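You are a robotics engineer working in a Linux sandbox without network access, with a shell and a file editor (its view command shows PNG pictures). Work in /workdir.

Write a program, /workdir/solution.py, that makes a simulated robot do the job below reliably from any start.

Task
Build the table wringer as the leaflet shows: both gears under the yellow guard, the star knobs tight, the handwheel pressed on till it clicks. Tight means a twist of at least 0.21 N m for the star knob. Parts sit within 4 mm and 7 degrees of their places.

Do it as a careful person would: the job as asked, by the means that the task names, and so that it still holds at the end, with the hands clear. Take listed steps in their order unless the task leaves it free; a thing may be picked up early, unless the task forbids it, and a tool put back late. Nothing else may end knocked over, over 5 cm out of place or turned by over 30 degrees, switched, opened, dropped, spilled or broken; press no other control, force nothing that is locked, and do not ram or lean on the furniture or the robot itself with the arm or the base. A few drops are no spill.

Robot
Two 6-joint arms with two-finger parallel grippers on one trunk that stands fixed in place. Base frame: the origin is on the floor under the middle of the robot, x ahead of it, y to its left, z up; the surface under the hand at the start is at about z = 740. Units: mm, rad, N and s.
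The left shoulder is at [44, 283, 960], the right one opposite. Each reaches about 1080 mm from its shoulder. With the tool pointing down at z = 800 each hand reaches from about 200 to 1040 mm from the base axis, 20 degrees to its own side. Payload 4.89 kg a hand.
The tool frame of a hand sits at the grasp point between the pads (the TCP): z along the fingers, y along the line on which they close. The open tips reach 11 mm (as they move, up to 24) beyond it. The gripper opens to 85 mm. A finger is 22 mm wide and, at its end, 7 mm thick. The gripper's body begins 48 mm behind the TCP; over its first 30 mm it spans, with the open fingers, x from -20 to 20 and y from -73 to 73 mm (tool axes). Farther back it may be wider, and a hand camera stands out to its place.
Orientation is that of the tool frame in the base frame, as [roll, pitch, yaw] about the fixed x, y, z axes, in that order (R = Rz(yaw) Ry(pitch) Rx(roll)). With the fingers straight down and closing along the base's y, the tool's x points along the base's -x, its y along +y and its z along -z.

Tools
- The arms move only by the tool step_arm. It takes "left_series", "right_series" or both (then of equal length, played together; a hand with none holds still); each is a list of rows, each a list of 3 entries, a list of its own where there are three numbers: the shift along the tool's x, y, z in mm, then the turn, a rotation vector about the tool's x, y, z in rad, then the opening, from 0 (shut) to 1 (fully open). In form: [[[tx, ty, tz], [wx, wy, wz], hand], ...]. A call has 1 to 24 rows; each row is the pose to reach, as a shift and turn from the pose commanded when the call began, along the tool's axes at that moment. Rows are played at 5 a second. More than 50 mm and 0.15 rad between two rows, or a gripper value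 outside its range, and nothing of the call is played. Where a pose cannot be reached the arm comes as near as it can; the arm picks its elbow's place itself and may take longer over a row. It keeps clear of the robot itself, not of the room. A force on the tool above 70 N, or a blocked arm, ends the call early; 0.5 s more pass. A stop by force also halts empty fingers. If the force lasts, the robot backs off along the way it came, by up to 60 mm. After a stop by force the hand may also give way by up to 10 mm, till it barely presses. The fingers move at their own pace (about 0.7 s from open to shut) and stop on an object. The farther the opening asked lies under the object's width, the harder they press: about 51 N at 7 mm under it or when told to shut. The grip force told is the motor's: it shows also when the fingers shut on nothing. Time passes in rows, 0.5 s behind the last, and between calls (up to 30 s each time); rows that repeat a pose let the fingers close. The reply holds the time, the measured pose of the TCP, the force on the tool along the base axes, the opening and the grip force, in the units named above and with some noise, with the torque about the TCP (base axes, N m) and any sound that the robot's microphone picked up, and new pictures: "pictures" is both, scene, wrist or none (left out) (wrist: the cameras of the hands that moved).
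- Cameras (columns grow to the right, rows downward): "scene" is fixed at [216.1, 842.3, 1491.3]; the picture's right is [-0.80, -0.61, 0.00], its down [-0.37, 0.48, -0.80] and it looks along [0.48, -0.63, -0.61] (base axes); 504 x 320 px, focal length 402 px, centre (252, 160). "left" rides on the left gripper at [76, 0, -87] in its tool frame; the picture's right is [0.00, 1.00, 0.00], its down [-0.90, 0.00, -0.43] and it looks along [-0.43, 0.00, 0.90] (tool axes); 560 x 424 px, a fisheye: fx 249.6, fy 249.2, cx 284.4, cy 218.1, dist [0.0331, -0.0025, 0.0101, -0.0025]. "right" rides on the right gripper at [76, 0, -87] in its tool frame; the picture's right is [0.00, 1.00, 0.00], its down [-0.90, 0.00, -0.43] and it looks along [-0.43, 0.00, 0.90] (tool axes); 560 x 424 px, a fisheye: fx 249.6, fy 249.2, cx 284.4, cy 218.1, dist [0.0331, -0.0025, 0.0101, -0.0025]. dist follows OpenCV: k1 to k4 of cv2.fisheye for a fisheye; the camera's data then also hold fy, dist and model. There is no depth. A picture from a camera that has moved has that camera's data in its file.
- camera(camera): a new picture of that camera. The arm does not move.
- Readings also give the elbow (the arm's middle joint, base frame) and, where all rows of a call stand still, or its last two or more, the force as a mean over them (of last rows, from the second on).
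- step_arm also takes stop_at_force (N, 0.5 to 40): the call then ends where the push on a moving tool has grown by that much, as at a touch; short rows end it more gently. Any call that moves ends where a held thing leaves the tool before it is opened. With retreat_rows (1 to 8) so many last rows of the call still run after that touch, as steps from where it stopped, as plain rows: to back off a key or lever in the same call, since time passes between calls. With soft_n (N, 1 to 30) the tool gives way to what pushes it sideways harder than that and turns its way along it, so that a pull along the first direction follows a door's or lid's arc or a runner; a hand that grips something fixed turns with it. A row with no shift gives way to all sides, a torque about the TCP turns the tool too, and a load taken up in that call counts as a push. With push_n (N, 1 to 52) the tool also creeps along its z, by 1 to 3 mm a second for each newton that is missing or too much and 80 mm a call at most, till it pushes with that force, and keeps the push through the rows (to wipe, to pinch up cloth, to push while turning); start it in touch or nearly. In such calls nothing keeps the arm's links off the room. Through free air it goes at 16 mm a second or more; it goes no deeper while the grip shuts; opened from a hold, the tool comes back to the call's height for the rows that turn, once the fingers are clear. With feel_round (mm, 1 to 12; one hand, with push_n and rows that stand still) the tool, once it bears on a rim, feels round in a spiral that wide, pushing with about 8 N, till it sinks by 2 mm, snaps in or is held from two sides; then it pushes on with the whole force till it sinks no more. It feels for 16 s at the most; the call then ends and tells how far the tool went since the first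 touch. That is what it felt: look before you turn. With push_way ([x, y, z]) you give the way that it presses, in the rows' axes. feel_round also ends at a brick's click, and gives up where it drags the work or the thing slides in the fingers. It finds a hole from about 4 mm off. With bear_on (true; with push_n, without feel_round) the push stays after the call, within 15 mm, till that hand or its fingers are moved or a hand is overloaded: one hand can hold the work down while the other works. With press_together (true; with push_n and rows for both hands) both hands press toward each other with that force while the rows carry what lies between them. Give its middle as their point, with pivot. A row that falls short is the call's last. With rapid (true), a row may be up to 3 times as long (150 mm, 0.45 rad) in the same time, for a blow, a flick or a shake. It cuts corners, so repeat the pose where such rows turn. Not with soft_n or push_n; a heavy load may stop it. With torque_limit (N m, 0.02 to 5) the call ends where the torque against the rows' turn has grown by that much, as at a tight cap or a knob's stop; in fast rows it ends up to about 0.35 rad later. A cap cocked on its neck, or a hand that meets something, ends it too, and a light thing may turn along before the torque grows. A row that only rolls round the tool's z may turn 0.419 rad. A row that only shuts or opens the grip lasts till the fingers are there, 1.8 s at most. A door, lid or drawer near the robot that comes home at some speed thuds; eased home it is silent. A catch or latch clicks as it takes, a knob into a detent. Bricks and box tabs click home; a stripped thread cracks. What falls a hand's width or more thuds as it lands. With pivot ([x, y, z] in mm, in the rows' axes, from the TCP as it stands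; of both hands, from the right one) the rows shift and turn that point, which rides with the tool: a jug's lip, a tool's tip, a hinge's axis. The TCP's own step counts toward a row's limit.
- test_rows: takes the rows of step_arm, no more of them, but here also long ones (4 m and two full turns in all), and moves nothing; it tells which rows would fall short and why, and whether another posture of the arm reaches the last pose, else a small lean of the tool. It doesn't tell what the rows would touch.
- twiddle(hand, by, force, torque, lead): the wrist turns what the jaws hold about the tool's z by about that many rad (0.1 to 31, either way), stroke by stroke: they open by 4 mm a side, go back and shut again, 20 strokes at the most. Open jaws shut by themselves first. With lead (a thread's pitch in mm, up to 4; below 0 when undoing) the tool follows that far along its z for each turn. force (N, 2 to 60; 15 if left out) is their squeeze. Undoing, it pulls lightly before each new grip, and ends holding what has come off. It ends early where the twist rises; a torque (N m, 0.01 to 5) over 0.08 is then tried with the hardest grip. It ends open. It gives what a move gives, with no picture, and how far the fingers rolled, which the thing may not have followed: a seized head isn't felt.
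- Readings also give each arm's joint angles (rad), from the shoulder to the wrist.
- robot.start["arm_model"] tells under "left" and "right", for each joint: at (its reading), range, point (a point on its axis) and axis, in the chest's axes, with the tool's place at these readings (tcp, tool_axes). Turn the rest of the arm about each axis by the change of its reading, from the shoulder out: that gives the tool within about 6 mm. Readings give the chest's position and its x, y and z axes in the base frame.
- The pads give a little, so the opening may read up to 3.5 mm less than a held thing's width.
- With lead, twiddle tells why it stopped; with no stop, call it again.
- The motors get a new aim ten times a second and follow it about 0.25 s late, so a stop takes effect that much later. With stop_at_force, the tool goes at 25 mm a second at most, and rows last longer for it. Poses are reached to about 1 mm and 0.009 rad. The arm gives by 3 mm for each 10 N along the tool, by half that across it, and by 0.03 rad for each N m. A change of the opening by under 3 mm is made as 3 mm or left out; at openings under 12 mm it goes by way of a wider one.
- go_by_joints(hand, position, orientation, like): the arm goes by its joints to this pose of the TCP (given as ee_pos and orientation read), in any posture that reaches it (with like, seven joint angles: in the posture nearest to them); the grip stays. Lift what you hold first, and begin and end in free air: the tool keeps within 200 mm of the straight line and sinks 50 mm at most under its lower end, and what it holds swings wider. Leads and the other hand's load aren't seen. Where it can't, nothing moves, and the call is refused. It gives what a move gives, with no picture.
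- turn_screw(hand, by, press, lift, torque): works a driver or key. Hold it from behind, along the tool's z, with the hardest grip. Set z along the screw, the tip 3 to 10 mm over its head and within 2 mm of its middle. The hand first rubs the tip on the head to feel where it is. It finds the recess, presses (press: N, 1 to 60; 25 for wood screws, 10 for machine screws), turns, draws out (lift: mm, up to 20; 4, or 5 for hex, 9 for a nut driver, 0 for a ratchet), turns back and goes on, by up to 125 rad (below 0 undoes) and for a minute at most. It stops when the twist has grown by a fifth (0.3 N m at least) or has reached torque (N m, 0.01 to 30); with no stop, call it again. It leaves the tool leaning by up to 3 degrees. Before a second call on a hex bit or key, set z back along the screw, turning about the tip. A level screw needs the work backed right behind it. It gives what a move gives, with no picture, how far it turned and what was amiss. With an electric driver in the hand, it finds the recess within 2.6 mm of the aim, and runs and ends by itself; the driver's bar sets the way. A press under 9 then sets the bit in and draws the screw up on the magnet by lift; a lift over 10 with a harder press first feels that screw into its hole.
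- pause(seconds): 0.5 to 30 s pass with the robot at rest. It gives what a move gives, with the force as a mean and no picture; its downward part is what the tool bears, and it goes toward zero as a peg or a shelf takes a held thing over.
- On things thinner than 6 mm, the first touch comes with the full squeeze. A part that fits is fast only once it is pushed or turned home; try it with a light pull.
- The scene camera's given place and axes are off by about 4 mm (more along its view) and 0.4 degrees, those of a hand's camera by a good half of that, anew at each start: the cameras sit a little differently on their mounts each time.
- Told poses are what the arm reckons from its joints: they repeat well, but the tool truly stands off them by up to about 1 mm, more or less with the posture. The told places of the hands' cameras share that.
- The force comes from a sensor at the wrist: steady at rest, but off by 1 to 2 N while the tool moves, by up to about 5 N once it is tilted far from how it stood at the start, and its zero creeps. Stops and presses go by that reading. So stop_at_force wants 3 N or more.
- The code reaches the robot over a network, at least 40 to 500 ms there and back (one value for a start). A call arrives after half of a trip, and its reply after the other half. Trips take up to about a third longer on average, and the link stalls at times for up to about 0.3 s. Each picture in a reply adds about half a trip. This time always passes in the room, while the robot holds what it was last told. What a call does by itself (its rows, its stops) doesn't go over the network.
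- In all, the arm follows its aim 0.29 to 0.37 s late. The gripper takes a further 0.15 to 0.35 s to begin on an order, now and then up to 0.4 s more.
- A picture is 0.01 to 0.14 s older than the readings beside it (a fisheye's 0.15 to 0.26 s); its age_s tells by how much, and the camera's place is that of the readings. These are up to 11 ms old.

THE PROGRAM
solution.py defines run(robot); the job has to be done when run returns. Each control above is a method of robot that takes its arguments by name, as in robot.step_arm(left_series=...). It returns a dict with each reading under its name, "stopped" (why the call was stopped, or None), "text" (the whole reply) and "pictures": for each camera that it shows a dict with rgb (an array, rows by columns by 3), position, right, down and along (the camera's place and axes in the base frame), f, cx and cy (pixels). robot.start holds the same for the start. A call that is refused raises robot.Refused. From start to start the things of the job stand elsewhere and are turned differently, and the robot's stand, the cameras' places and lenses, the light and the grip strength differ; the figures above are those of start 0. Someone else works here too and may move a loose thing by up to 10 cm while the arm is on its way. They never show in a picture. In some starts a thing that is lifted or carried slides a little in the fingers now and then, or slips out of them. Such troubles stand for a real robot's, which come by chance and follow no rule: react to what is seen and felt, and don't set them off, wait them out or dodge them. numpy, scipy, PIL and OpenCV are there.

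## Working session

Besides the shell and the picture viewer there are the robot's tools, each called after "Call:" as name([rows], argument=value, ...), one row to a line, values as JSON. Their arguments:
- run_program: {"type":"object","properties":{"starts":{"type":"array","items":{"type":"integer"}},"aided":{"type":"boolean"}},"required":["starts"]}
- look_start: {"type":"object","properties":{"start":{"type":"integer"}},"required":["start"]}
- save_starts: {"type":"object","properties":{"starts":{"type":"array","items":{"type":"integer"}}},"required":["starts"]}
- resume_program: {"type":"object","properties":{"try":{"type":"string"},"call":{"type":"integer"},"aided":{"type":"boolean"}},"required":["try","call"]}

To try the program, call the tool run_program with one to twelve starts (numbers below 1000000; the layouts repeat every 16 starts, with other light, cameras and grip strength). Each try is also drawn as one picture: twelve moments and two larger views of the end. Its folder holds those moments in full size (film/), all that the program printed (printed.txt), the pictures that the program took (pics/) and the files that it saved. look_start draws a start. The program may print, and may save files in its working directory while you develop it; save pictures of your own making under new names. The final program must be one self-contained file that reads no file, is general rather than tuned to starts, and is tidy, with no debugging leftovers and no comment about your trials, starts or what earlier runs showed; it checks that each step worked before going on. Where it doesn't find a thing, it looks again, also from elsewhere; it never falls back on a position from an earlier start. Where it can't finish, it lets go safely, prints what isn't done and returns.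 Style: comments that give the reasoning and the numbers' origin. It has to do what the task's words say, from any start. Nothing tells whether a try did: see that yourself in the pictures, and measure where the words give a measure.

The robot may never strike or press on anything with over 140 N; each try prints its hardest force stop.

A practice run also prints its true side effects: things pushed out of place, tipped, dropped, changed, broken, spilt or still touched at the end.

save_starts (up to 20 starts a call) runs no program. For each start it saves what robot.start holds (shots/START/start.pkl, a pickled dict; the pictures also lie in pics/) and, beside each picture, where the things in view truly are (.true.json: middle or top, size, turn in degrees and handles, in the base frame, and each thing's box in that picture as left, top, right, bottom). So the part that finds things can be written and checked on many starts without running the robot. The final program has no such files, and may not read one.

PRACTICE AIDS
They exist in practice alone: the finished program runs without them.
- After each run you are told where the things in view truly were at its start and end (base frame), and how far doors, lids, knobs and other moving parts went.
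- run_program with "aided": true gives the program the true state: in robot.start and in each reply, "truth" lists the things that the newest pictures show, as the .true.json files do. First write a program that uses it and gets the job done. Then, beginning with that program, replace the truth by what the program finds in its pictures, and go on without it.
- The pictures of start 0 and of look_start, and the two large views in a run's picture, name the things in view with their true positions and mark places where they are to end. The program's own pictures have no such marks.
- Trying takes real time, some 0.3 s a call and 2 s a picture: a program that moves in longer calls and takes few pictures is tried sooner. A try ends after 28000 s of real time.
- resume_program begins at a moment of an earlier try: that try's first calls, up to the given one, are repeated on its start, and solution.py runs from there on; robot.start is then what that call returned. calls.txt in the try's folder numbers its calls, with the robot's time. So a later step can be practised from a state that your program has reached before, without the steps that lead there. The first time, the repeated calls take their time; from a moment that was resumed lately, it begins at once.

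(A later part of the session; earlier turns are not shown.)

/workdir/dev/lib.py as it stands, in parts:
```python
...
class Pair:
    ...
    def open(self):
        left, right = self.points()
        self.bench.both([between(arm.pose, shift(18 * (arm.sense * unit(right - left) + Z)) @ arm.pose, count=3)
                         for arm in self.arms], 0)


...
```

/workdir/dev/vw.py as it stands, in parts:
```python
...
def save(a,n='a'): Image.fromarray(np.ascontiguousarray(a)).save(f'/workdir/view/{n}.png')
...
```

```bash
cd /workdir/dev; sed -n 280,355p src/85_build.py; cat src/70_room.py
```

```text
        fits = [fit(part.shape, shift(up * Z) @ part.pose, views, [1.5, 1.5, 2, 0.02, 0.02, 0.02],
                    (5, 3, 2, 1.5), self.besides(part)) for up in (0, 7, 14)]
        pose, found = fits[0]
        return (found > max(ABSENT, fits[1][1] - 0.1, fits[2][1] - 0.1)
                and norm(carry(pose, part.shape.middle) - part.middle) < 4)

    def check_seat(self, part, seat, views):
        """Sees that a part which was let go sits on its seat, and counts it as built in."""
        part.pose = self.frame.pose @ seat
        if not self.sits(part, views):
            views = self.look_closer(part.middle + part.shape.size * Z / 2)
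            self.sight_frame(views)
            part.pose = self.frame.pose @ seat
            if not self.sits(part, views):
                part.hints = [part.pose]
                raise Trouble(f"the {part.kind.name} does not sit on its seat")
        part.seat, part.hints = seat, []

    def fell_into_place(self, kind, seats):
        """Whether a part that slipped has landed on one of some seats; if so it counts as built in."""
        for part, seat in itertools.product(self.loose(kind), seats):
            off = twist(inv(self.frame.pose @ seat) @ part.pose)
            if norm(off[:3]) < 3 and norm(off[3:] * (1 - kind.spins)) < 5 * DEG:
                part.seat = seat
                return True
        return False

    def insert(self, step):
        if self.fell_into_place(step.kind, step.seat @ step.kind.copies):
            return
        drops = np.repeat(step.drops, len(step.kind.copies))
        goals = np.array([shift(drop * Z) @ self.frame.pose @ step.seat @ copy
                          for drop in step.drops for copy in step.kind.copies])
        door = -step.door * square(self.frame.pose)[:3, 1]
        ways = np.repeat(way_through(step.rise * Z, step.rise * Z + door)[:, None], len(goals), 1)
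        ways[..., 2, 3] = np.maximum(0, ways[..., 2, 3] - drops)
        move = self.fetch(step.kind, goals, drops / 40, ways)
        place = inv(self.frame.pose) @ move.goal
        drop = carry(place - step.seat, step.kind.shape.middle)[2]
        seat = shift(-drop * Z) @ place
        move.part.hints.append(self.frame.pose @ seat)
        self.enter(move.arm, place, (step.rise - drop) * Z, door)
        self.settle(move.arm, step)
        self.let_go(move.arm)
        self.check_seat(move.part, seat, [move.arm.look()])

    # ---- the star knobs

    def fit_knob(self, step):
        """Sets a knob on its stud and screws it down; a further try goes on with the screwing."""
        seat = self.frame.pose @ step.seat
        knob = next((thing for thing in self.things if getattr(thing, "kind", None) is KNOB
                     and thing.seat is not None and norm(thing.pose[:3, 3] - seat[:3, 3]) < 10), None)
        strokes = [about(seat[:3, 3], turn(-angle * Z)) for angle in np.linspace(0, STROKE, 5)]
        way = np.vstack([way_through(step.rise * Z), strokes])
        if knob:
            move = self.choose([knob], seat @ KNOB.copies, 0, way, KNOB.fitting)
            if not move:
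                raise Trouble("no hand gets at the star knob")
            arm, tool = move.arm, shift(3 * Z) @ move.goal @ move.tool
            arm.asked = move.grip.opening
            self.travel(arm, arm.behind(tool))
            arm.line(tool, stop_at_force=10)
        else:
            move = self.fetch(KNOB, seat @ KNOB.copies, 0, way)
            arm, knob = move.arm, move.part
            place = inv(self.frame.pose) @ move.goal
            self.enter(arm, shift(THREAD * Z) @ place, (step.rise - THREAD) * Z)
            arm.push(-Z, 6)  # so that the thread takes
            arm.load, knob.seat, knob.hints = None, place, []
        try:
            self.tighten(arm, knob.pose[:3, 3])
        finally:
            self.let_go(arm)
            self.place_frame(self.frame.pose)



# ---------------------------------------------------------------- paths and grips

TIGHT = 5.0  # least gap at a grip: the models and the arm are each good to 1 or 2 mm
LIFT = 40.0  # takes a part out of its stand and over its low neighbours

# Taking a part somewhere: `tool` is the tool's pose in the part's frame, `goal` the part's new pose.
# From a goal in the air, the other arm makes the `onward` Move.  Without a `grip`, the part is pushed.
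Move = collections.namedtuple("Move", "cost part arm grip tool goal onward", defaults=(None, None))


def way_through(*offsets):
    """The shifts, some 20 mm apart, along straight lines from a place through offsets from it."""
    corners = [np.eye(4)] + [shift(offset) for offset in offsets]
    return np.vstack([corners[:1]] + [between(a, b) for a, b in zip(corners, corners[1:])])


UP = way_through(LIFT * Z)


class Room:
    """The two arms and what stands on the table; plans moves that touch nothing."""

    def __init__(self, robot):
        self.robot = robot
        self.arms = self.left, self.right = Arm(robot, "left"), Arm(robot, "right")
        self.things = []
        self.tried = collections.Counter()  # a price on the grips and pushes of a step's earlier tries
        self.area = None  # least and greatest x and y at which things were found on the table

    def other(self, arm):
        return self.right if arm is self.left else self.left

    def gaps(self, arm, joints, opening, ignore=(), loaded=False, alone=False):
        """For rows of joint angles, the least gap between the arm and the rest; exact up to ROOMY."""
        balls = arm.balls(joints, opening, loaded)
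        gaps = balls[..., 2] - balls[..., 3] - TABLE + 2
        things = [thing for thing in self.things if thing is not arm.load and thing not in ignore]
        distances = cdist(np.reshape([thing.middle for thing in things], (-1, 3)), balls[..., :3].reshape(-1, 3))
        for thing, distance in zip(things, distances):
            near = distance.reshape(gaps.shape) < balls[..., 3] + thing.shape.radius + ROOMY
            if near.any():
                gaps[near] = np.minimum(gaps[near], thing.gaps(balls[near]))
        gaps += 3 * (balls[..., 3] < 6.5)  # the pads' place is known best, and they have to come near
        if not alone:
            other = self.other(arm)
            theirs = other.balls(other.joints(other.pose[None], checked=False), other.opening)[0]
            return np.minimum(gaps.min(1), apart(balls, theirs[theirs[:, 3] > 7]) - 15)
        return gaps.min(1)

    def route(self, arm, goal):
        """Tool poses along a free way to the goal, or None.

        The joints move evenly, so the wrist never winds up.  Where something is in the way,
        the hand first backs off along its fingers or straight up, or the arm lifts from the
        shoulder, which raises the hand without turning it.
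        """
        tools = np.array([arm.pose, goal])
        ends = np.array([arm.joints(arm.pose, checked=False), arm.joints(goal)])
        opening = max(arm.opening, arm.asked)
        if np.isnan(ends).any():
            return None
        end_gaps = self.gaps(arm, ends, opening, loaded=True)
        lever = np.array([900, 900, 650, 350, 300, 120])  # mm of travel for a radian of each joint

        def through(corners):
            return np.vstack([corners[0]] + [np.linspace(a, b, int(np.ceil(norm((b - a) * lever) / 15)) + 1)[1:]
                                             for a, b in zip(corners, corners[1:])])

        def free(corners, share):
            joints = through(corners)
            away = norm(arm.skeleton(joints)[0][:, None, :3, 3] - tools[:, :3, 3])
            # Near its ends the way may be as narrow as they are.
            need = np.minimum(ROOMY, (end_gaps - 2 + 0.25 * np.maximum(0, away - 70)).min(1))
            return np.all(self.gaps(arm, joints, opening, loaded=True) >= np.minimum(need, share * need))

        def taut(joints, share):
            kept = [0]
            while kept[-1] < len(joints) - 1:
                kept.append(next((i for i in range(len(joints) - 1, kept[-1], -2)
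                                  if free(joints[[kept[-1], i]], share)), kept[-1] + 1))
            return through(joints[kept])

        @functools.cache
        def outlet(end, share, back, up, lift):
            backed = arm.joints(shift(up * Z) @ tools[end] @ shift(-back * Z)) if back or up else ends[end]
            corners = [ends[end], backed, backed - lift / 900 * np.array([0, 1, 0, 1, 0, 0])]
            return corners if not np.isnan(backed).any() and free(corners, share) else None

        detours = [(back, up, lift) for back, up in ((0, 0), (60, 0), (0, 70), (120, 0), (0, 140))
                   for lift in (0, 45, 90, 150, 230, 340)]
        for share in 1, 0.4:  # a narrower way is better than none
            for first, last in sorted(itertools.product(detours, repeat=2), key=np.sum):
                out, home = outlet(0, share, *first), outlet(1, share, *last)
                if out and home and free([out[-1], home[-1]], share):
                    joints = through(out + home[::-1])
                    if arm.load and len(joints) > 8:  # a load goes no higher than it has to
                        joints = np.vstack([taut(taut(joints[:-4], share)[::-1], share)[::-1], joints[-4:]])
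                    poses = arm.skeleton(joints)[0]
                    return thinned(np.vstack([poses[:-1], [goal]]), 35 if arm.load else 45)
        return None

    def travel(self, arm, goal):
        way = self.route(arm, goal)
        if way is None:
            raise Trouble(f"no free way for the {arm.side} arm")
        if not arm.play(way):
            raise Trouble(f"the {arm.side} arm was stopped on its way: {arm.stopped}")

    def both(self, ways, opening, **options):
        for arm in self.arms:
            arm.asked = opening
        return play_together(self.arms, ways, **options)

    def park(self, arm):
        """High up at its own side an arm is out of the other's way."""
        goal = shift(520, -arm.sense * 500, TABLE + 300) @ DOWN
        if norm(arm.pose[:3, 3] - goal[:3, 3]) > 30:
            self.travel(arm, goal)

    def crowding(self, arm, tool, grip, way, ignore):
        """Cost of gripping or letting go at a pose: loaded along a way from it, empty behind it."""
        loaded, empty = arm.joints(way @ tool), arm.joints(np.linspace(tool, arm.behind(tool), 5))
        if not np.all(np.vstack([loaded, empty])[:, 2] > 0.2):  # a nearly straight elbow, or NaN
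            return np.inf
        cost = nearness(self.gaps(arm, empty, grip.opening, ignore, alone=True))
        return max(cost, nearness(self.gaps(arm, loaded, grip.width, ignore, alone=True)) if cost < np.inf else 0)

    def access(self, arm, part, grip, poses, prices, way, limit=np.inf):
        """Of several poses of a part, the one that suits a grip best: its cost and the pose.

        `way` holds the motions, in the room, that the part makes from there: one row for
        all poses, or one for each.
        """
        tools = poses @ grip.pose
        ways = np.broadcast_to(way.reshape(len(way), -1, 4, 4), (len(way), len(poses), 4, 4))
        costs = effort(arm, ways @ tools) + prices
        best = np.inf, None
        likeliest = np.argsort(costs)[:min(48, np.sum(costs < limit))]  # gaps take long to work out
        if len(likeliest):
            gaps = self.gaps(arm, arm.joints(tools[likeliest]), grip.opening, [part], alone=True)
            likeliest = likeliest[gaps >= TIGHT]
        for i in likeliest:
            if costs[i] >= min(best[0], limit):
                break
            cost = costs[i] + self.crowding(arm, tools[i], grip, ways[:, i], [part])
            if cost < best[0]:
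                best = cost, poses[i]
        return best

    def lift(self, part):
        """How far a part is raised before it is carried off: till nothing stands close beside it."""
        for height in LIFT * np.arange(1, 6):
            balls = part.balls + [0, 0, height, 0]
            if all(thing is part or thing.gaps(balls).min() > 0 for thing in self.things):
                break
        return height

    def choose(self, parts, goals, prices, way, holds):
        """The best Move that takes one of the parts to one of the goals in one of some grips, or None."""
        best, ups = None, [way_through(self.lift(part) * Z) for part in parts]
        for grip, arm, (part, up) in itertools.product(holds, self.arms, zip(parts, ups)):
            cost, swing = grip.cost + self.tried[arm, grip], part.kind.swing(grip)
            limit = (best.cost if best else np.inf) - cost
            if limit <= 0:
                continue
            taking, start = self.access(arm, part, grip, part.pose @ part.kind.copies @ swing, 0, up, limit)
            if taking < limit:
                leaving, goal = self.access(arm, part, grip, goals, prices, way, limit - taking)
                if taking + leaving < limit:
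                    best = Move(cost + taking + leaving, part, arm, grip,
                                inv(part.pose) @ start @ grip.pose, goal @ swing @ inv(start) @ part.pose)
        return best

    def free_spots(self, part, lie, keep_out=()):
        """Poses on the table where a part has room round it, and a price for how little."""
        # The table is known to be there, and clear, only among the things found on it.
        (near, right), (far, left) = self.area
        spots = np.array([on_table(x, y, yaw) for x in np.arange(near + 15, far, 30)
                          for y in np.arange(right + 15, left, 30) for yaw in np.arange(24) * 15 * DEG])
        foot = carry_balls(lie, part.shape.balls)
        balls = carry_balls(spots, foot[foot[:, 2] < 20] + [0, 0, 0, 5])
        gaps = ROOMY * np.all((balls[..., :2] > self.area[0]) & (balls[..., :2] < self.area[1]), (1, 2))
        for thing in [*self.things, *keep_out]:
            if thing is not part:
                gaps[gaps > 0] = np.minimum(gaps[gaps > 0], thing.gaps(balls[gaps > 0]).min(1))
        prices = 2 * (1 - gaps / ROOMY) + norm(spots[:, :3, 3] - part.pose[:3, 3]) / 500
        return spots[gaps > 0] @ lie, prices[gaps > 0]

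    def stopover(self, part, lie, goals, prices, way, holds):
        """A Move to a lie on the table from which one of some grips takes the part to a goal, or None."""
        spots, spot_prices = self.free_spots(part, lie)
        onward = np.full(len(spots), np.inf)
        for grip, arm in itertools.product(holds, self.arms):
            if (grip.cost < onward.min(initial=np.inf) + 2
                    and lie[2, :3] @ grip.pose[:3, 2] < -0.45):  # the hand comes from above
                leaving, _ = self.access(arm, part, grip, goals, prices, way)
                onward = np.minimum(onward, grip.cost + leaving + effort(arm, spots[None] @ grip.pose))
        for _ in range(8):  # so far only the reach was weighed, not the room for the next grip
            move = self.choose([part], spots, onward + spot_prices, UP, part.kind.holds)
            if not move:
                break
            now, part.pose = part.pose, move.goal
            suits, part.pose = self.choose([part], goals, prices, way, holds), now
            if suits:
                return move
            onward[norm(spots[:, :3, 3] - move.goal[:3, 3]) < 35] = np.inf
        return None

    def meeting(self, part, goals, prices, way):
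        """A Move into the air, where the other hand takes a part over for a goal; or None."""
        kind, up, givers, takers = part.kind, way_through(self.lift(part) * Z), [], []
        for grip, arm in itertools.product(kind.holds, self.arms):
            price = grip.cost + self.tried[arm, grip]
            cost, start = self.access(arm, part, grip, part.pose @ kind.copies, price, up)
            if cost < np.inf:
                givers.append(Move(cost, part, arm, grip, inv(part.pose) @ start @ grip.pose))
            cost, goal = self.access(arm, part, grip, goals, prices + price, way) if grip.fits else (np.inf, None)
            if cost < np.inf:
                takers += [Move(cost, part, arm, grip, copy @ grip.pose, goal @ inv(copy))
                           for copy in kind.copies[::1 + len(kind.copies) // 10]]
        places = np.array([shift(x, y, TABLE + height) for x in (730, 830) for y in (-300, 0, 300)
                           for height in (150, 220, 290)])
        turns = np.array([turn(vector) for vector in Rotation.random(300, 0).as_rotvec()])
        spots = (places[:, None] @ turns @ shift(-kind.shape.middle)).reshape(-1, 4, 4)
        balls = carry_balls(spots, kind.shape.balls)
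        spots = spots[np.min([thing.gaps(balls).min(1) for thing in self.things if thing is not part], 0) > ROOMY]
        back, found = np.array([shift(-far * Z) for far in (0, 35, 70)]), []  # both hands pass these

        def hand(move):
            return carry_balls(move.tool @ back, hand_balls(round(move.grip.opening)))

        for giver, taker in sorted(itertools.product(givers, takers), key=lambda pair: pair[0].cost + pair[1].cost):
            pair = giver, taker
            if giver.arm is taker.arm or min(apart(hand(a), hand(b)[0]).min() for a, b in (pair, pair[::-1])) < 10:
                continue
            costs = (sum(effort(move.arm, spots @ move.tool @ back[:, None]) + move.cost for move in pair)
                     + (spots[:, 2, 3] - TABLE) / 100)
            for i in np.argsort(costs)[:np.isfinite(costs).sum()][:15]:
                joints = [move.arm.joints(spots[i] @ move.tool @ back) for move in pair]
                ours, theirs = (move.arm.balls(rows, move.grip.opening) for move, rows in zip(pair, joints))
                if (apart(ours[:1], theirs[0][theirs[0][:, 3] > 30]) > ROOMY
                        and apart(theirs, ours[0][ours[0][:, 3] > 30]).min() > ROOMY
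                        and all(self.gaps(move.arm, rows, move.grip.opening, [part], alone=True).min() > ROOMY
                                for move, rows in zip(pair, joints))):
                    found.append(giver._replace(cost=costs[i], goal=spots[i], onward=taker))
                    break
            if len(found) == 25:
                break
        return min(found, key=lambda move: move.cost, default=None)

    def move_aside(self, part, keep_out, rough=False):
        """A Move that takes a part to any spot clear of some things, or None."""
        for lie in part.kind.stands:
            if lie[2, 2] > part.pose[2, 2] - 0.5:  # no farther from upright than it is
                move = self.choose([part], *self.free_spots(part, lie, keep_out), UP,
                                   part.kind.rough if rough else part.kind.holds)
                if move:
                    return move
        return None

    def openness(self, part, pose):
        """The share of its grips from above for which there is room and reach, with a part at a pose."""
        holds, free = [grip for grip in part.kind.holds if not any(grip.skew)], []
        for arm, width in itertools.product(self.arms, {grip.width for grip in holds}):
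            tools = np.vstack([pose @ part.kind.copies @ grip.pose for grip in holds if grip.width == width])
            tools = tools[tools[:, 2, 2] < -0.45]
            tools = tools[::1 + len(tools) // 100]
            reached = arm.strain(tools) < np.inf
            gaps = self.gaps(arm, arm.joints(tools[reached]), width + PLAY, [part], alone=True)
            free += [*(gaps > TIGHT), *reached[~reached]]
        return np.mean(free)

    def push_out(self, part):
        """A Move in which shut fingertips push a part to where a hand gets at it better; or None."""
        near = [thing for thing in self.things if thing is not part and thing.gaps(part.balls).min() < 200]
        points, least = carry(part.pose, part.shape.points), min(0, clearance(part.shape, part.pose, near)) - 1
        goals = []
        for way in plane_axes(np.arange(16) * np.pi / 8)[0]:
            for far in range(15, 200, 15):
                goal, middle = shift(far * way) @ part.pose, part.middle + far * way
                if (clearance(part.shape, goal, near) < least
                        or box_distance(middle[:2], *self.area) > box_distance(part.middle[:2], *self.area)):
                    break
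                if far % 45 == 15:  # if no place is any good yet, it goes toward the open and toward the robot
                    room = min([100] + [thing.gaps(np.array([[*middle, 0]]))[0] for thing in near])
                    cost = (middle[0] - 2 * room - far / 2) / 3000 - self.openness(part, goal) * (1 - far / 400)
                    goals.append((cost + self.tried[tuple(way)], way, far))
        hands = np.array([turn(lean * DEG * axis) @ turn(roll * DEG * Z) @ DOWN @ shift(-Z * (tip_reach(0) - 6))
                          for lean in (0, 20, 40) for axis in plane_axes(np.arange(8 if lean else 1) * np.pi / 4)[0]
                          for roll in range(0, 360, 30)])
        balls = carry_balls(hands, hand_balls(0))
        hands[:, 2, 3] += points[:, 2].min() + 4 - (balls[..., 2] - balls[..., 3]).min(1)  # just off the ground
        for cost, way, far in sorted(goals, key=lambda goal: goal[0]):
            ahead, aside = ((points - part.middle) @ np.c_[way, np.cross(Z, way)]).T
            start = (part.middle + (ahead[np.abs(aside) < 15].min() - 18) * way) * [1, 1, 0]
            tools = np.vstack([shift(start + np.cross(Z, way) * off) @ hands for off in (0, -7, 7)])
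            prices = np.repeat([0, 1, 1], len(hands)) + np.where(
                part.gaps(carry_balls(tools, hand_balls(0))).min(1) > 2, 0, np.inf)
            for arm in self.arms:
                _, tool = self.access(arm, part, Grip(np.eye(4)), tools, prices, way_through((far + 6) * way))
                if tool is not None:
                    self.tried[tuple(way)] += 0.03
                    return Move(cost, part, arm, None, inv(part.pose) @ tool, shift(far * way) @ part.pose)
        return None


def effort(arm, tools):
    """How hard it is for an arm to pass through tool poses (first index); upright is easiest."""
    strain = arm.strain(tools)
    return (strain.mean(0) + strain.max(0)) / 2 + (1 + tools[0, ..., 2, 2]) / 2


def apart(balls, others):
    """The least gap between some balls, or each row of balls, and other balls."""
    return np.min([(norm(balls[..., :3] - ball[:3]) - balls[..., 3] - ball[3]).min(-1) for ball in others], 0)


def nearness(gaps):
    """The cost of coming so near to things."""
    return np.inf if gaps.min() < TIGHT else 4 * max(0, 1 - gaps.min() / 15) ** 2


def thinned(poses, step):
    """As few of the poses as keep the rows within step_arm's limits (50 mm, 0.15 rad)."""
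    kept, last = [], poses[0]
    for pose, following in zip(poses, poses[1:]):
        way = twist(inv(last) @ following)
        if norm(way[:3]) > step or norm(way[3:]) > 0.135:
            kept += list(between(last, pose, step, 0.135))
            last = pose
    return np.array(kept + list(between(last, poses[-1], step, 0.135)))
```

```bash
cd /workdir/dev; cat src/50_arm.py; cat cp.py pc.py sl.py; cat ../runs/072_start158/printed.txt; cat ../runs/072_start157/printed.txt
```

```text
# ---------------------------------------------------------------- one arm

class Arm:
    """Readings, kinematics and plain moves of one arm."""

    def __init__(self, robot, side):
        self.robot, self.side = robot, side
        self.mount = np.eye(4)  # correction to the camera's told place
        self.load, self.in_hand = None, None  # the part held, and its pose in the tool frame
        self.asked = FULL_OPENING  # the opening that goes with every row
        self.clicks = 0  # how many were heard during this arm's moves
        self.read(robot.start)
        model = robot.start["arm_model"][side]
        points, axes = np.array(model["point"]), np.array(model["axis"])
        self.ranges = np.delete(model["range"], 2, 0)  # the third joint is a fixed one
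        self.foot = robot.start["chest position"] + points[0] @ robot.start["chest axes"]
        self.sense = np.sign(axes[0, 2])  # the two arms mirror each other
        flat = points - np.outer(points @ axes[1], axes[1])
        self.upper, self.fore = norm(flat[3] - flat[1]), norm(flat[4] - flat[3])
        self.wrist = (points[6] - points[5]) @ axes[5] * -self.sense
        self.hand = (model["tcp"] - points[5]) @ np.array(model["tool_axes"][2])
        self.aside = (points[6] - points[0]) @ axes[1]

    def read(self, reply):
        self.stopped = reply.get("stopped")
        self.clicks += any(sound in str(reply.get("heard")) for sound in ("snap", "click"))
        self.pose = shift(reply[self.side + "_ee_pos"])
        self.pose[:3, :3] = Rotation.from_euler("xyz", reply[self.side + "_orientation"]).as_matrix()
        self.force = np.array(reply[self.side + "_contact_force"])
        self.moment = np.array(reply[self.side + "_moment"])
        self.opening = float(np.clip(reply[self.side + "_opening"], 0, FULL_OPENING))
        self.squeeze = reply[self.side + "_gripper_force"]
        if self.load:
            self.load.pose = self.pose @ self.in_hand

    # The shoulder turns an upright plane in which upper arm, forearm and the first wrist
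    # link move; the hand stands off that plane by `aside`.  So the joints have a closed form.

    def joints(self, poses, checked=True):
        """Joint angles for tool poses, elbow up; if `checked`, NaN where the arm cannot take a pose."""
        across, along = poses[..., :3, 0], poses[..., :3, 2]
        centre = poses[..., :3, 3] - self.hand * along - self.foot
        with np.errstate(invalid="ignore"):
            heading = (np.arctan2(centre[..., 1], centre[..., 0])
                       - np.arcsin(self.aside / norm(centre[..., :2])))
            ahead, left = plane_axes(heading)
            pitch = np.arctan2(-np.sum(along * ahead, -1), -along[..., 2])
            link = ahead * np.cos(pitch)[..., None] - Z * np.sin(pitch)[..., None]
            end = centre - self.wrist * link
            out, up = np.sum(end * ahead, -1), end[..., 2]
            bend = (out ** 2 + up ** 2 - self.upper ** 2 - self.fore ** 2) / (2 * self.upper * self.fore)
            elbow = np.arccos(bend if checked else np.clip(bend, -1, 1))
            lift = np.arctan2(out, up) - np.arctan2(self.fore * np.sin(elbow),
                                                    self.upper + self.fore * np.cos(elbow))
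            lean = np.arcsin(np.sum(along * left, -1))
            roll = np.arctan2(np.sum(across * np.cross(link, along), -1), -np.sum(across * link, -1))
            joints = np.stack([self.sense * heading, lift, elbow, lift + elbow - pitch,
                               np.pi / 2 - self.sense * lean, self.sense * roll], -1)
            # A lean of 90 degrees lines up two wrist joints, where the arm cannot steer.
            good = (np.all((joints > self.ranges[:, 0] + 0.05) & (joints < self.ranges[:, 1] - 0.05), -1)
                    & (np.abs(lean) < 76 * DEG))
        return np.where(good[..., None], joints, np.nan) if checked else joints

    def skeleton(self, joints):
        """Tool poses for rows of joint angles, and balls that cover the forearm and wrist."""
        q = joints.T[..., None]
        ahead, left = plane_axes(self.sense * joints[:, 0])
        pitch, lean, roll = q[1] + q[2] - q[3], self.sense * (np.pi / 2 - q[4]), self.sense * q[5]
        elbow = self.foot + self.upper * (np.sin(q[1]) * ahead + np.cos(q[1]) * Z)
        end = elbow + self.fore * (np.sin(q[1] + q[2]) * ahead + np.cos(q[1] + q[2]) * Z)
        link = ahead * np.cos(pitch) - Z * np.sin(pitch)
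        along = (-Z * np.cos(pitch) - ahead * np.sin(pitch)) * np.cos(lean) + left * np.sin(lean)
        across = -link * np.cos(roll) + np.cross(link, along) * np.sin(roll)
        corner = end + self.aside * left
        centre = corner + self.wrist * link
        poses = np.tile(np.eye(4), (len(joints), 1, 1))
        poses[:, :3] = np.stack([across, np.cross(along, across), along,
                                 centre + self.hand * along], -1)
        outward = -np.sign(self.aside) * left
        middles = np.concatenate([np.linspace(elbow, end, 10), np.linspace(end + 22 * outward, corner, 5),
                                  np.linspace(corner - 22 * link, centre, 4)]).transpose(1, 0, 2)
        return poses, np.dstack([middles, np.full(middles.shape[:2], 46.0)])  # the links' radius

    def balls(self, joints, opening, loaded=False):
        """Balls over arm and hand, and over what it holds if `loaded`, for rows of joint angles."""
        poses, links = self.skeleton(joints)
        riders = hand_balls(round(opening))
        if loaded and self.load:
            riders = np.vstack([riders, carry_balls(self.in_hand, self.load.shape.balls)])
        return np.concatenate([carry_balls(poses, riders), links], 1)

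    def strain(self, poses):
        """How awkward poses are for the arm: 0 is easy, 1 poor, infinity out of reach."""
        joints = self.joints(poses)
        elbow, lean, roll = joints[..., 2], joints[..., 4] - np.pi / 2, joints[..., 5]
        strain = (np.maximum(0, (0.7 - elbow) / 0.4) ** 2  # a straight elbow leaves no room to adjust
                  + np.maximum(0, np.abs(lean) / 0.5 - 1) ** 2 / 2 + (roll / np.pi) ** 4)
        return np.where((elbow > 0.25) & (np.abs(roll) < 2.95), strain, np.inf)

    def behind(self, tool):
        """From where the empty hand comes to a grip: 65 mm back along its fingers, if in reach."""
        for distance in (65, 50, 35):
            pose = tool @ shift(-Z * distance)
            if self.joints(pose)[2] > 0.3:
                break
        return pose

    def rows(self, poses, origin=None):
        """Rows for step_arm.  Counting them from the measured pose makes up for the arm's sag."""
        back = inv(self.pose if origin is None else origin)
        return [[six[:3].tolist(), six[3:].tolist(), self.asked / FULL_OPENING]
                for six in (twist(back @ pose) for pose in poses)]

    def play(self, poses, **options):
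        """Runs through poses, a row each; says whether the last was reached."""
        return play_together([self], [poses], **options)

    def line(self, pose, step=20.0, **options):
        return self.play(between(self.pose, pose, step), **options)

    def push(self, way, force, rows=5, **options):
        """Presses along a direction in the room, following whatever gives."""
        self.play([self.pose] * rows, push_n=force, push_way=(way @ self.pose[:3, :3]).tolist(), **options)

    def grip(self, opening):
        self.asked = float(np.clip(opening, 0, FULL_OPENING))
        self.play([self.pose])

    def holds(self):
        """Whether something keeps the fingers from the opening asked."""
        return self.opening > self.asked + 2.5 and self.squeeze > 10

    def look(self):
        return View(self.robot.camera(camera=self.side)["pictures"][self.side], self)


def play_together(arms, ways, origin=None, **options):
    """Runs arms through equally many poses each; says whether the last was reached."""
    for first in range(0, len(ways[0]), 20):  # 20 rows stay under a half turn
        series = {arm.side + "_series": arm.rows(way[first:first + 20], origin) for arm, way in zip(arms, ways)}
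        reply = arms[0].robot.step_arm(**series, **options)
        for arm in arms:
            arm.read(reply)
            if arm.load and not arm.holds():  # the grip may only have faltered
                arm.read(arm.robot.pause(seconds=1))
            if arm.load and not arm.holds():
                raise Trouble(f"the {arm.load.kind.name} slipped out of the hand")
        if reply["stopped"] or any("out of reach" in key for key in reply):
            return False
    return True


def plane_axes(heading):
    """The level directions along and to the left of a heading."""
    cos, sin, zero = np.cos(heading), np.sin(heading), np.zeros_like(heading)
    return np.stack([cos, sin, zero], -1), np.stack([-sin, cos, zero], -1)

# cp.py run first last: camera calls -> picture numbers
import sys,glob
r='/workdir/runs/'+sys.argv[1]; C=[int(l.split()[0]) for l in open(r+'/calls.txt') if 'camera' in l]
F=sorted(int(f.split('/')[-1].split('_')[0]) for f in glob.glob(r+'/pics/*.png'))[-len(C):]
print(' '.join(f'{c}:{f}' for c,f in zip(C,F) if int(sys.argv[2])<=c<=int(sys.argv[3])))
# pc.py run numbers [half]: crops round the fingertips of a run's own pictures
import sys,glob,numpy as np,cv2
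from PIL import Image
ims=[]; h=int(sys.argv[3]) if len(sys.argv)>3 else 110
for n in sys.argv[2].split(','):
    run,n=n.split(':') if ':' in n else (sys.argv[1],n)
    f=glob.glob(f'/workdir/runs/{run}/pics/{int(n):03d}_*.png')[0]; a=np.array(Image.open(f).convert('RGB'))
    a=cv2.resize(cv2.getRectSubPix(a,(2*h,2*h),(284,min(255,424-h))),(400,400),interpolation=cv2.INTER_CUBIC)[::-1,::-1]
    a=(255*(a/255.)**.75).astype(np.uint8).copy(); cv2.putText(a,f.split('/')[-1][:-4],(5,20),0,.6,(255,255,0),2); ims.append(a)
while len(ims)%4: ims.append(0*ims[0])
Image.fromarray(np.vstack([np.hstack(ims[i:i+4]) for i in range(0,len(ims),4)])).save('/workdir/view/a.png')
from vw import *
import sys
def raw(run,side,frame):
    """views of an un-logged run; mount from calibration views"""
    ref=[v for v in views('041_start80') if v.arm.side==side][3]; C=inv(ref.tool)@ref.told
    a=FakeArm(); a.mount=np.eye(4); a.side=side
    def get(n,opening):
        f=glob.glob(f'/workdir/runs/{run}/pics/{n:03d}_{side}.png')[0]
        j=json.load(open(f[:-3]+'json')); j['rgb']=np.array(Image.open(f).convert('RGB')); a.pose=np.eye(4); a.opening=opening
        v=View(j,a); v.tool=v.told@inv(C); return v
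    ns=sorted(int(f.split('/')[-1][:3]) for f in glob.glob(f'/workdir/runs/{run}/pics/0[0-4]?_{side}.png'))[1:]
    V=[get(n,85) for n in ns]
    P=from_truth(dict(name='wringer frame',centre=frame[:2],yaw=frame[2])).pose
    P,f=fit(FRAME.shape,P,V,FLAT,(8,6,4,3)); P,f=fit(FRAME.shape,P,V,FLAT,(6,4,3,2,2,1.5,1.5),mount=True); print('mount',six(a.mount),f)
    return get
def cands(kind,pose,view,known=()):
    closing=view.tool[:3,1]
    pads,level=shift(carry(view.tool,12*Z)),unit(np.cross(closing,Z+1e-3)); pads[:3,:3]=np.c_[level,closing,np.cross(level,closing)]
    merit,swing=judge(kind,[view],list(known)),min(0.04,4/kind.shape.size.max())
    still=fit(kind.shape,pose,[view],[1,0.3,1,0.003,0.02,0.005],(5,3,2,1.5),axes=pads)
    S=[fit(kind.shape,pads@shift(z*Z)@turn(i*swing*Y)@inv(pads)@pose,[view],[1,0.3,2,0.003,swing/2,0.005],(5,3,2,1.5),axes=pads) for z in(-12,-8,-4,0,4) for i in(-1,0,1)]
    slid=max(S,key=merit)
    d=lambda r:(carry(r[0],kind.shape.middle)-carry(pose,kind.shape.middle)).round(1)
    return f"still f{still[1]:.2f} m{merit(still):.2f} {d(still)} | slid f{slid[1]:.2f} m{merit(slid):.2f} {d(slid)} gain {merit(slid)-merit(still):.2f}"
if __name__=='__main__':
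    IH=[]
    for r in sorted(glob.glob('/workdir/runs/0[34]*/views.pkl')):
        run=r.split('/')[-2]; L=pickle.load(open(r,'rb'))
        if not any(l['load']=='handwheel' for l in L): continue
        if len(glob.glob(f'/workdir/runs/{run}/pics/*.png'))<len(L): continue
        v=[v for v in views(run) if v.log['load']=='handwheel'][0]
        known=[Part(KINDS[n],P) for n,P in v.log['things'] if n!='handwheel']
        print(run,v.call,six(v.log['in_hand']),cands(WHEEL,v.tool@v.log['in_hand'],v,known),flush=True); IH.append(v.log['in_hand'])
    pickle.dump(IH,open('ih.pkl','wb'))
Done: finding the parts
Done: placing the frame
Done: bronze block
Done: bronze block
Done: drip pan
Done: cream roller
Done: blue roller
Done: black block
Done: black block
Done: spring
Done: spring
Done: guard
Done: top bar
Done: star knob
Done: star knob
Done: far feed board
Done: near feed board
Trouble: the handwheel does not sit on its seat
Trouble: the handwheel does not sit in the hand as it should
Done: handwheel
Done: pressing the handwheel on
Done: finding the parts
Done: placing the frame
Done: bronze block
Done: bronze block
Done: drip pan
Done: cream roller
Done: blue roller
Done: black block
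Done: black block
Done: spring
Done: spring
Done: guard
Done: top bar
Done: star knob
Done: star knob
Done: far feed board
Done: near feed board
Trouble: the handwheel does not sit on its seat
Trouble: the handwheel has turned in the fingers
Trouble: the fingers met something at the handwheel
Trouble: the fingers met something at the handwheel
Trouble: the fingers met something at the handwheel
Trouble: the frame is not where it was
Trouble: the right arm was stopped on its way: stopped in row 9 (right hand): the force on the tool passed its limit at 92 N (the readings are from after the stop); the commanded pose is now the measured one
Trouble: no frame was found
Trouble: no frame was found
Trouble: no frame was found
Trouble: no frame was found
Trouble: no frame was found
Trouble: no frame was found
Trouble: no frame was found
Not done: handwheel, pressing the handwheel on
```

```bash
cd /workdir/dev; cat src/75_bench.py; sed -n 258,282p src/85_build.py; python3 cp.py 072_start158 205 640
```

```text
# ---------------------------------------------------------------- knowing what stands where

# Share of a part's edges that the pictures show.  On the right part it is 0.5 to 0.95,
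# on clutter up to 0.45, on the bare table under 0.15.
SURE, LIKELY, PRESENT, ABSENT = 0.55, 0.45, 0.3, 0.18
# Places (x, y to the arm's own side) from which the cameras see the whole table: first and second try.
LOOKOUTS = ([(830, 480), (790, 170)], [(640, 560), (660, 300), (850, 320), (680, 40)])
# Large parts of a telling colour first: what they take up is left out when the others are sought.
SEARCH_ORDER = (BLUE, CREAM, BOARD, WHEEL, BAR, GUARD, SPRING, BRONZE, BLACK, KNOB, PAN)


class Bench(Room):
    """Looks for the parts and keeps their poses up to date."""

    def __init__(self, robot):
        super().__init__(robot)
        self.frame = self.rest = None  # the wringer's frame and the rollers' rest

    def loose(self, kind=None):
        return [thing for thing in self.things if isinstance(thing, Part) and thing.seat is None
                and thing is not self.frame and kind in (None, thing.kind)]

    def besides(self, part):
        return [thing for thing in self.things if thing is not part]

    def place_frame(self, pose):
        self.frame.pose = pose
        for thing in self.things:
            if isinstance(thing, Part) and thing.seat is not None:
                thing.pose = pose @ thing.seat

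    def views_from(self, arm, poses):
        """Pictures from those of the tool poses that the empty hand can get to."""
        self.park(self.other(arm))
        arm.asked = FULL_OPENING  # open fingers leave the middle of the picture free
        views = []
        for pose in poses:
            if arm.strain(pose) < np.inf and self.route(arm, pose) is not None:
                self.travel(arm, pose)
                views.append(arm.look())
        return views

    def overview(self, places):
        return [view for arm in self.arms for view in self.views_from(
            arm, [shift(x, -arm.sense * y, TABLE + 290) @ DOWN for x, y in places])]

    def look_closer(self, point, count=2, line=0 * X):
        """Pictures of a point from nearby and from different sides; if may be, along a line."""
        sight = unit([-0.26, 0, 0.97])  # in the tool frame: near the picture's middle, clear of the fingers
        options, spots = [], point + 8 * np.array([0 * X, X, -X, Y, -Y])
        for arm, far, lean, side in itertools.product(
                self.arms, (200, 250, 300, 360), (-15, 0, 20, 40), (-90, -60, -30, 0, 30, 60, 90)):
            pose = (shift(point) @ turn(side * DEG * Z) @ turn(-lean * DEG * Y) @ DOWN
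                    @ shift(-CAMERA_AT - far * sight))
            eye, cost = carry(pose, CAMERA_AT), arm.strain(pose) + far / 100 + abs(side) / 200
            # Parts not yet found may stand anywhere; but for the frame none is over 100 mm high.
            if (cost < np.inf and pose[2, 3] > TABLE + 135
                    and self.gaps(arm, arm.joints(pose)[None], FULL_OPENING, alone=True)[0] > ROOMY):
                hidden = np.any([thing.shape.hides(carry(inv(thing.pose), spots), carry(inv(thing.pose), eye))
                                 for thing in [TABLE_TOP, *self.things] if not thing.hints], 0).mean()
                options.append((cost + 4 * hidden - 5 * abs(unit(eye - point) @ line), arm, pose, eye))
        views = []
        for _, arm, pose, eye in sorted(options, key=lambda option: option[0]):
            if len(views) < count and all(unit(eye - point) @ unit(view.eye - point) < np.cos(32 * DEG)
                                          for view in views):
                views += self.views_from(arm, [pose])
        return views

    def find(self, kind, views):
        """The pose of one more part of a kind.  Further pictures that it takes are added to `views`."""
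        inspected, lookouts = [], [LOOKOUTS[1]]
        for _ in range(8):
            fits = [best_fit(kind, guesses, views, self.things)
                    for guesses in patches(kind, views, self.things)]
            doubtful = []
            for pose, found in sorted(fits, key=lambda result: -result[1]):
                middle = carry(pose, kind.shape.middle)
                seen_close = any(norm(middle - point) < 40 for point in inspected)
                if found >= (LIKELY if seen_close and not doubtful else SURE):
                    return self.facing(pose) if kind is GUARD else pose
                if found >= PRESENT and not seen_close:
                    doubtful.append(middle)
            if doubtful:
                inspected.append(doubtful[0])
                views += self.look_closer(doubtful[0])
            elif lookouts:
                views += self.overview(lookouts.pop())
            else:
                break
        raise Trouble(f"no {kind.name} was found")

    def facing(self, pose):
        """The guard's pose or that turned half round: the grey table shows through its open side."""
        foot, vote = pose[:3, 3], 0
        for view in self.look_closer(foot + 15 * Z, line=pose[:3, 0]):
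            saturation = sample(view.tones, view.pixels(foot[None]))[0, 1]  # 0.9 on a wall, 0.3 inside
            vote += unit(view.eye - foot) @ pose[:3, 0] * (0.65 - saturation)
        return pose if vote >= 0 else pose @ turn(np.pi * Z)

    def calibrate(self, arm):
        """Finds how the camera sits on the hand, from pictures of the frame with the hand turned."""
        side, (x, y, _) = -arm.sense, self.frame.middle
        place = shift(min(x - 50, 810), y + side * 140, TABLE + 225)
        views = self.views_from(arm, [
            place @ turn(-lean * DEG * Y) @ turn(-side * tilt * DEG * X) @ DOWN @ turn(side * roll * DEG * Z)
            for lean, tilt, roll in [(15, 0, -150), (15, 0, -70), (15, 0, 0), (15, 0, 80), (35, 0, 0), (10, 30, 60)]])
        pose, found = fit(FRAME.shape, self.frame.pose, views, FLAT, (8, 6, 4, 3))
        if len(views) >= 3:
            pose, found = fit(FRAME.shape, pose, views, FLAT, (6, 4, 3, 2, 2, 1.5, 1.5), mount=True)
        if found < PRESENT:
            arm.mount = np.eye(4)
            raise Trouble("the frame is not where it was seen")
        self.frame.pose = pose
        return views

    def survey(self):
        """Finds the frame, all parts and, under them, their stands."""
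        self.things = []
        views = self.overview(LOOKOUTS[0])
        self.frame = Part(FRAME, self.find(FRAME, views))
        self.things.append(self.frame)
        for arm in self.right, self.left:
            views += self.calibrate(arm)
        for kind in SEARCH_ORDER:
            for _ in range(kind.count):
                self.things.append(Part(kind, self.find(kind, views)))
            if kind is CREAM:
                self.rest = stand(ROLLER_REST, self.things[-2:])
                self.things.append(self.rest)
            elif kind in (BOARD, WHEEL):
                self.things.append(stand(BOARD_REST if kind is BOARD else WHEEL_REST, self.loose(kind)))
        places = np.vstack([thing.balls[:, :2] for thing in self.things])
        self.area = places.min(0), np.minimum(places.max(0), [1060, np.inf])  # the leaflet stands behind

    def seek(self, part, views):
        """Finds a part again that fell or was moved: it may lie anyhow and on anything."""
        kind, known = part.kind, [thing for thing in self.things if not thing.hints]
        hinted = [carry(hint, kind.shape.middle) for hint in part.hints]
        inspected, best = [], (None, 0)

        def misses(place):
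            return sum(norm(place - point) < 40 for point in part.missed_at)

        def sightings(count):
            if kind is PAN:  # it has no colour of its own, but neither does it roll away
                return hinted + [poses[0][:3, 3] for poses in patches(kind, views, known)]
            # Beyond the known part of the table, the floor and the leaflet have such colours too.
            return sorted((lump.mean(0) for lump in lumps(kind, views, known, hinted)),
                          key=lambda place: misses(place) + 1.5 * (box_distance(place[:2], *self.area) > 40))[:count]

        def places():
            for hint, place in zip(part.hints, hinted):
                if best_fit(kind, [hint], views, known)[1] >= SURE:
                    yield place
            yield from sightings(2) + hinted
            views.extend(self.overview(LOOKOUTS[1]))
            yield from sightings(6)

        for place in places():
            if any(norm(place - point) < 40 for point in inspected):
                continue
            inspected.append(place)
            close = self.look_closer(place, 3 + misses(place))
            views += close
            near = [thing for thing in known if norm(thing.middle - place) < 400]
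            guesses = [hint for hint, point in zip(part.hints, hinted) if norm(point - place) < 60]
            guesses += first_guesses(kind, place, close, near) if close else []
            if guesses and len(close) > 1:
                best = max(best, free_fit(kind, guesses, close, near), key=lambda result: result[1])
            if best[1] >= SURE:
                break
        if best[1] < LIKELY:
            part.missed_at += inspected
            raise Trouble(f"the {kind.name} was not found again")
        part.pose = best[0]
        if kind is GUARD and part.pose[2, 2] > 0.99 and part.pose[2, 3] < TABLE + 3:  # upright on the table
            part.pose = self.facing(part.pose)
        part.hints, part.missed_at = [], []

    def recheck(self):
        """Looks over the table again, and seeks whatever may no longer be where it was."""
        views = self.overview(LOOKOUTS[0])
        pose, found = best_fit(FRAME, [self.frame.pose], views, self.besides(self.frame))
        if found < PRESENT:
            self.things.remove(self.frame)
            try:
                pose = self.find(FRAME, views)
            finally:
                self.things.append(self.frame)
        self.place_frame(pose)
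        self.sight_rest(views)
        lost = [part for part in self.loose() if part.hints]
        for part in self.loose():
            if not part.hints and best_fit(part.kind, [part.pose], views, self.besides(part))[1] < LIKELY:
                part.hints = [part.pose]
                lost.insert(0, part)  # it is probably only hidden, and could be taken for another
        for part in lost:
            try:
                self.seek(part, views)
            except Trouble as trouble:  # the next steps may not need it yet
                print("Trouble:", trouble)

    def sight_rest(self, views):
        """The rollers' rest is light, and the boards need it later; a falling part can shove it."""
        known = [thing for thing in self.besides(self.rest) if not thing.hints]
        pose, found = best_fit(REST, [self.rest.pose], views, known)
        if found < SURE:
            pose, found = max([(pose, found)] + [best_fit(REST, guesses, views, known)
                                                 for guesses in patches(REST, views, known)
                                                 if norm(guesses[0][:3, 3] - pose[:3, 3]) < 120],
                              key=lambda result: result[1])
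        if found >= LIKELY:
            self.rest.pose = pose

    def sight_frame(self, views):
        """Measures the frame anew.  Seen from where the hand works, the arm's own errors drop out."""
        last = on_table(*self.frame.pose[:2, 3], yaw_of(self.frame.pose))

        def measure(offset):
            return fit(FRAME.shape, last @ shift(offset), views, [2, 2, 0.3, 0.001, 0.001, 0.01],
                       (6, 5, 3, 2, 1.5), self.besides(self.frame))

        pose, found = measure(0 * X)
        if found < SURE:  # it may have been pushed farther than the fit looks
            pose, found = max([(pose, found)] + [measure(far * way) for far in (-16, -7, 7, 16) for way in (X, Y)],
                              key=lambda result: result[1])
        if found < PRESENT:
            raise Trouble("the frame is not where it was")
        self.place_frame(pose)

    def sight_load(self, arm, view):
        """Measures how the part sits between the pads; it may have slid down them.

        One camera cannot tell distance well, so other ways of moving are all but ruled out.
        """
        part, closing = arm.load, arm.pose[:3, 1]
        pads, level = shift(carry(arm.pose, 12 * Z)), unit(np.cross(closing, Z + 1e-3))
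        pads[:3, :3] = np.c_[level, closing, np.cross(level, closing)]
        merit, swing = judge(part.kind, [view], self.besides(part)), min(0.04, 4 / part.shape.size.max())
        still = fit(part.shape, part.pose, [view], [1, 0.3, 1, 0.003, 0.02, 0.005], (5, 3, 2, 1.5), axes=pads)
        slid = max((fit(part.shape, pads @ shift(z * Z) @ turn(i * swing * Y) @ inv(pads) @ part.pose, [view],
                        [1, 0.3, 2, 0.003, swing / 2, 0.005], (5, 3, 2, 1.5), axes=pads)
                    for z in (-12, -8, -4, 0, 4) for i in (-1, 0, 1)), key=merit)
        margin = 0.15 if part.kind is PAN else 0.06  # fits differ by some 0.03 by chance; mirrored edges, by more
        part.pose, found = slid if merit(slid) > merit(still) + margin else still
        arm.in_hand = inv(arm.pose) @ part.pose
        if found < SURE and part.shape.size.max() > 80:  # small parts fit poorly anyway, half hidden by the pads
            self.check_swing(arm, view)
        if found < ABSENT:
            raise Trouble(f"the {part.kind.name} does not sit in the hand as it should")

    def check_swing(self, arm, view):
        """Sees that a part has not turned between the pads.  One that has is measured and lifted clear."""
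        part, pads = arm.load, arm.pose @ shift(12 * Z)
        merit = judge(part.kind, [view], self.besides(part))
        step = min(0.12, 15 / part.shape.size.max())  # rad; about as far as one fit can follow
        fits = [fit(part.shape, pads @ turn(angle * Y) @ inv(pads) @ part.pose, [view],
                    [2, 0.3, 2, 0.003, step / 2, 0.005], (8, 6, 4, 3, 2, 1.5), axes=pads)
                for angle in np.r_[0, -1:1:step]]
        best = max(fits, key=merit)
        pose, found = best if merit(best) > merit(fits[0]) + 0.15 else fits[0]
        if found >= PRESENT and norm(twist(inv(part.pose) @ pose)[3:]) >= step:
            part.pose, arm.in_hand = pose, inv(arm.pose) @ pose
            rising = way_through(self.lift(part) * Z) @ arm.pose  # or its low end would catch a stud
            arm.play(rising[arm.strain(rising) < np.inf])
            raise Trouble(f"the {part.kind.name} has turned in the fingers")


def stand(shape, parts):
    """The stand on which parts were laid out: midway under them, and turned like them."""
    x, y, _ = np.mean([part.pose[:3, 3] for part in parts], 0)
    return Thing(shape, on_table(x, y, yaw_of(parts[0].pose)))
        for _ in range(3):
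            self.bring_over(arm, place, offset + door)
            if arm.load.kind is PAN:
                self.gauge_pan(arm, shift(offset) @ place)
            if self.slide_in(arm, place, offset, slack):
                return
            self.check_swing(arm, arm.look())
            arm.line(shift(door) @ arm.pose)
        raise Trouble(f"the {arm.load.kind.name} does not go in")

    def settle(self, arm, step):
        """Small last moves for parts that may catch on an edge and stay 2 or 3 mm high and askew."""
        along, across = self.frame.pose[:3, :2].T
        outward, angles = step.seat[0, 3] / POST_X * along, np.linspace(0, 2 * np.pi, 17)[:, None]
        offsets = {PAN: 3 * np.sin(angles) * along - Z,  # each way, off the rib at either end of its seat
                   CREAM: 5 * np.sin(angles) * along - Z,  # each way, off the edge of either block
                   BLACK: [outward, 2 * outward],  # off the roller's collar, to the outer end of its play
                   SPRING: 2 * np.sin(angles) * across + (1 - np.cos(angles)) * outward - Z}  # rocks its block down
        arm.play([shift(offset) @ arm.pose for offset in offsets.get(step.kind, [])])

    def sits(self, part, views):
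        """Whether pictures show a part where it should be, rather than jammed higher up or gone."""
        fits = [fit(part.shape, shift(up * Z) @ part.pose, views, [1.5, 1.5, 2, 0.02, 0.02, 0.02],
                    (5, 3, 2, 1.5), self.besides(part)) for up in (0, 7, 14)]
        pose, found = fits[0]
207:242 214:250 216:252 222:258 229:266 235:273 241:279 244:282 250:289 256:295 260:299 266:306 322:366 328:372 385:433 391:439 398:446 399:447 404:452 405:453 407:456 408:457 410:459 411:460 416:465 417:466 423:472 424:473 428:477 435:485 442:492 443:493 448:498 449:499 451:501 452:502 454:504 455:505 460:510 461:511 467:517 468:518 472:523 479:530 485:536 489:540 491:542 494:546 496:548 499:551 501:553 504:556 506:558 509:561 511:564 513:566 515:568 517:570 520:573 522:575 524:577 526:579 529:582 531:584 533:586 535:589 541:595 548:602 550:604 553:607 555:609 558:612 560:614 562:616 564:619 573:628 574:629 582:637 589:644
```

```bash
cd /workdir/dev; cat > pf.py <<'E'
# pf.py run numbers: whole pictures of a run, upright
import sys,glob,numpy as np,cv2
from PIL import Image
ims=[]; cols=int(sys.argv[3]) if len(sys.argv)>3 else 3
for n in sys.argv[2].split(','):
    run,n=n.split(':') if ':' in n else (sys.argv[1],n)
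    f=glob.glob(f'/workdir/runs/{run}/pics/{int(n):03d}_*.png')[0]; a=np.array(Image.open(f).convert('RGB'))[::-1,::-1]
    a=(255*(a/255.)**.75).astype(np.uint8).copy(); cv2.putText(a,f.split('/')[-1][:-4],(5,20),0,.6,(255,255,0),2); ims.append(a)
while len(ims)%cols: ims.append(0*ims[0])
Image.fromarray(np.vstack([np.hstack(ims[i:i+cols]) for i in range(0,len(ims),cols)])).save('/workdir/view/a.png')
E
python3 pf.py 072_start158 258,266,273,279,289,295,306,372,452; sed -n 222,262p ../runs/072_start158/calls.txt | cut -c1-150
```

```text
222 461.3 s camera
223 463.7 s step_arm
224 465.5 s step_arm
225 466.9 s step_arm
226 468.6 s step_arm
227 471.6 s step_arm
228 476.5 s step_arm
229 476.6 s camera
230 478.1 s step_arm
231 479.9 s step_arm
232 482.2 s step_arm
233 483.6 s step_arm
234 488.9 s step_arm
235 489.1 s camera
236 490.6 s step_arm
237 491.6 s step_arm
238 496.4 s step_arm
239 497.8 s step_arm
240 499.4 s step_arm
241 499.6 s camera
242 503.2 s step_arm
243 505.8 s step_arm
244 506.0 s camera
245 507.3 s step_arm
246 509.1 s step_arm
247 511.4 s step_arm
248 512.8 s step_arm
249 518.6 s step_arm
250 518.8 s camera
251 520.8 s step_arm
252 521.8 s step_arm
253 524.1 s step_arm
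254 526.3 s step_arm
255 528.1 s step_arm
256 528.2 s camera
257 532.9 s step_arm
258 538.0 s step_arm
259 539.2 s step_arm
260 539.3 s camera
261 540.8 s step_arm
262 542.6 s step_arm
```

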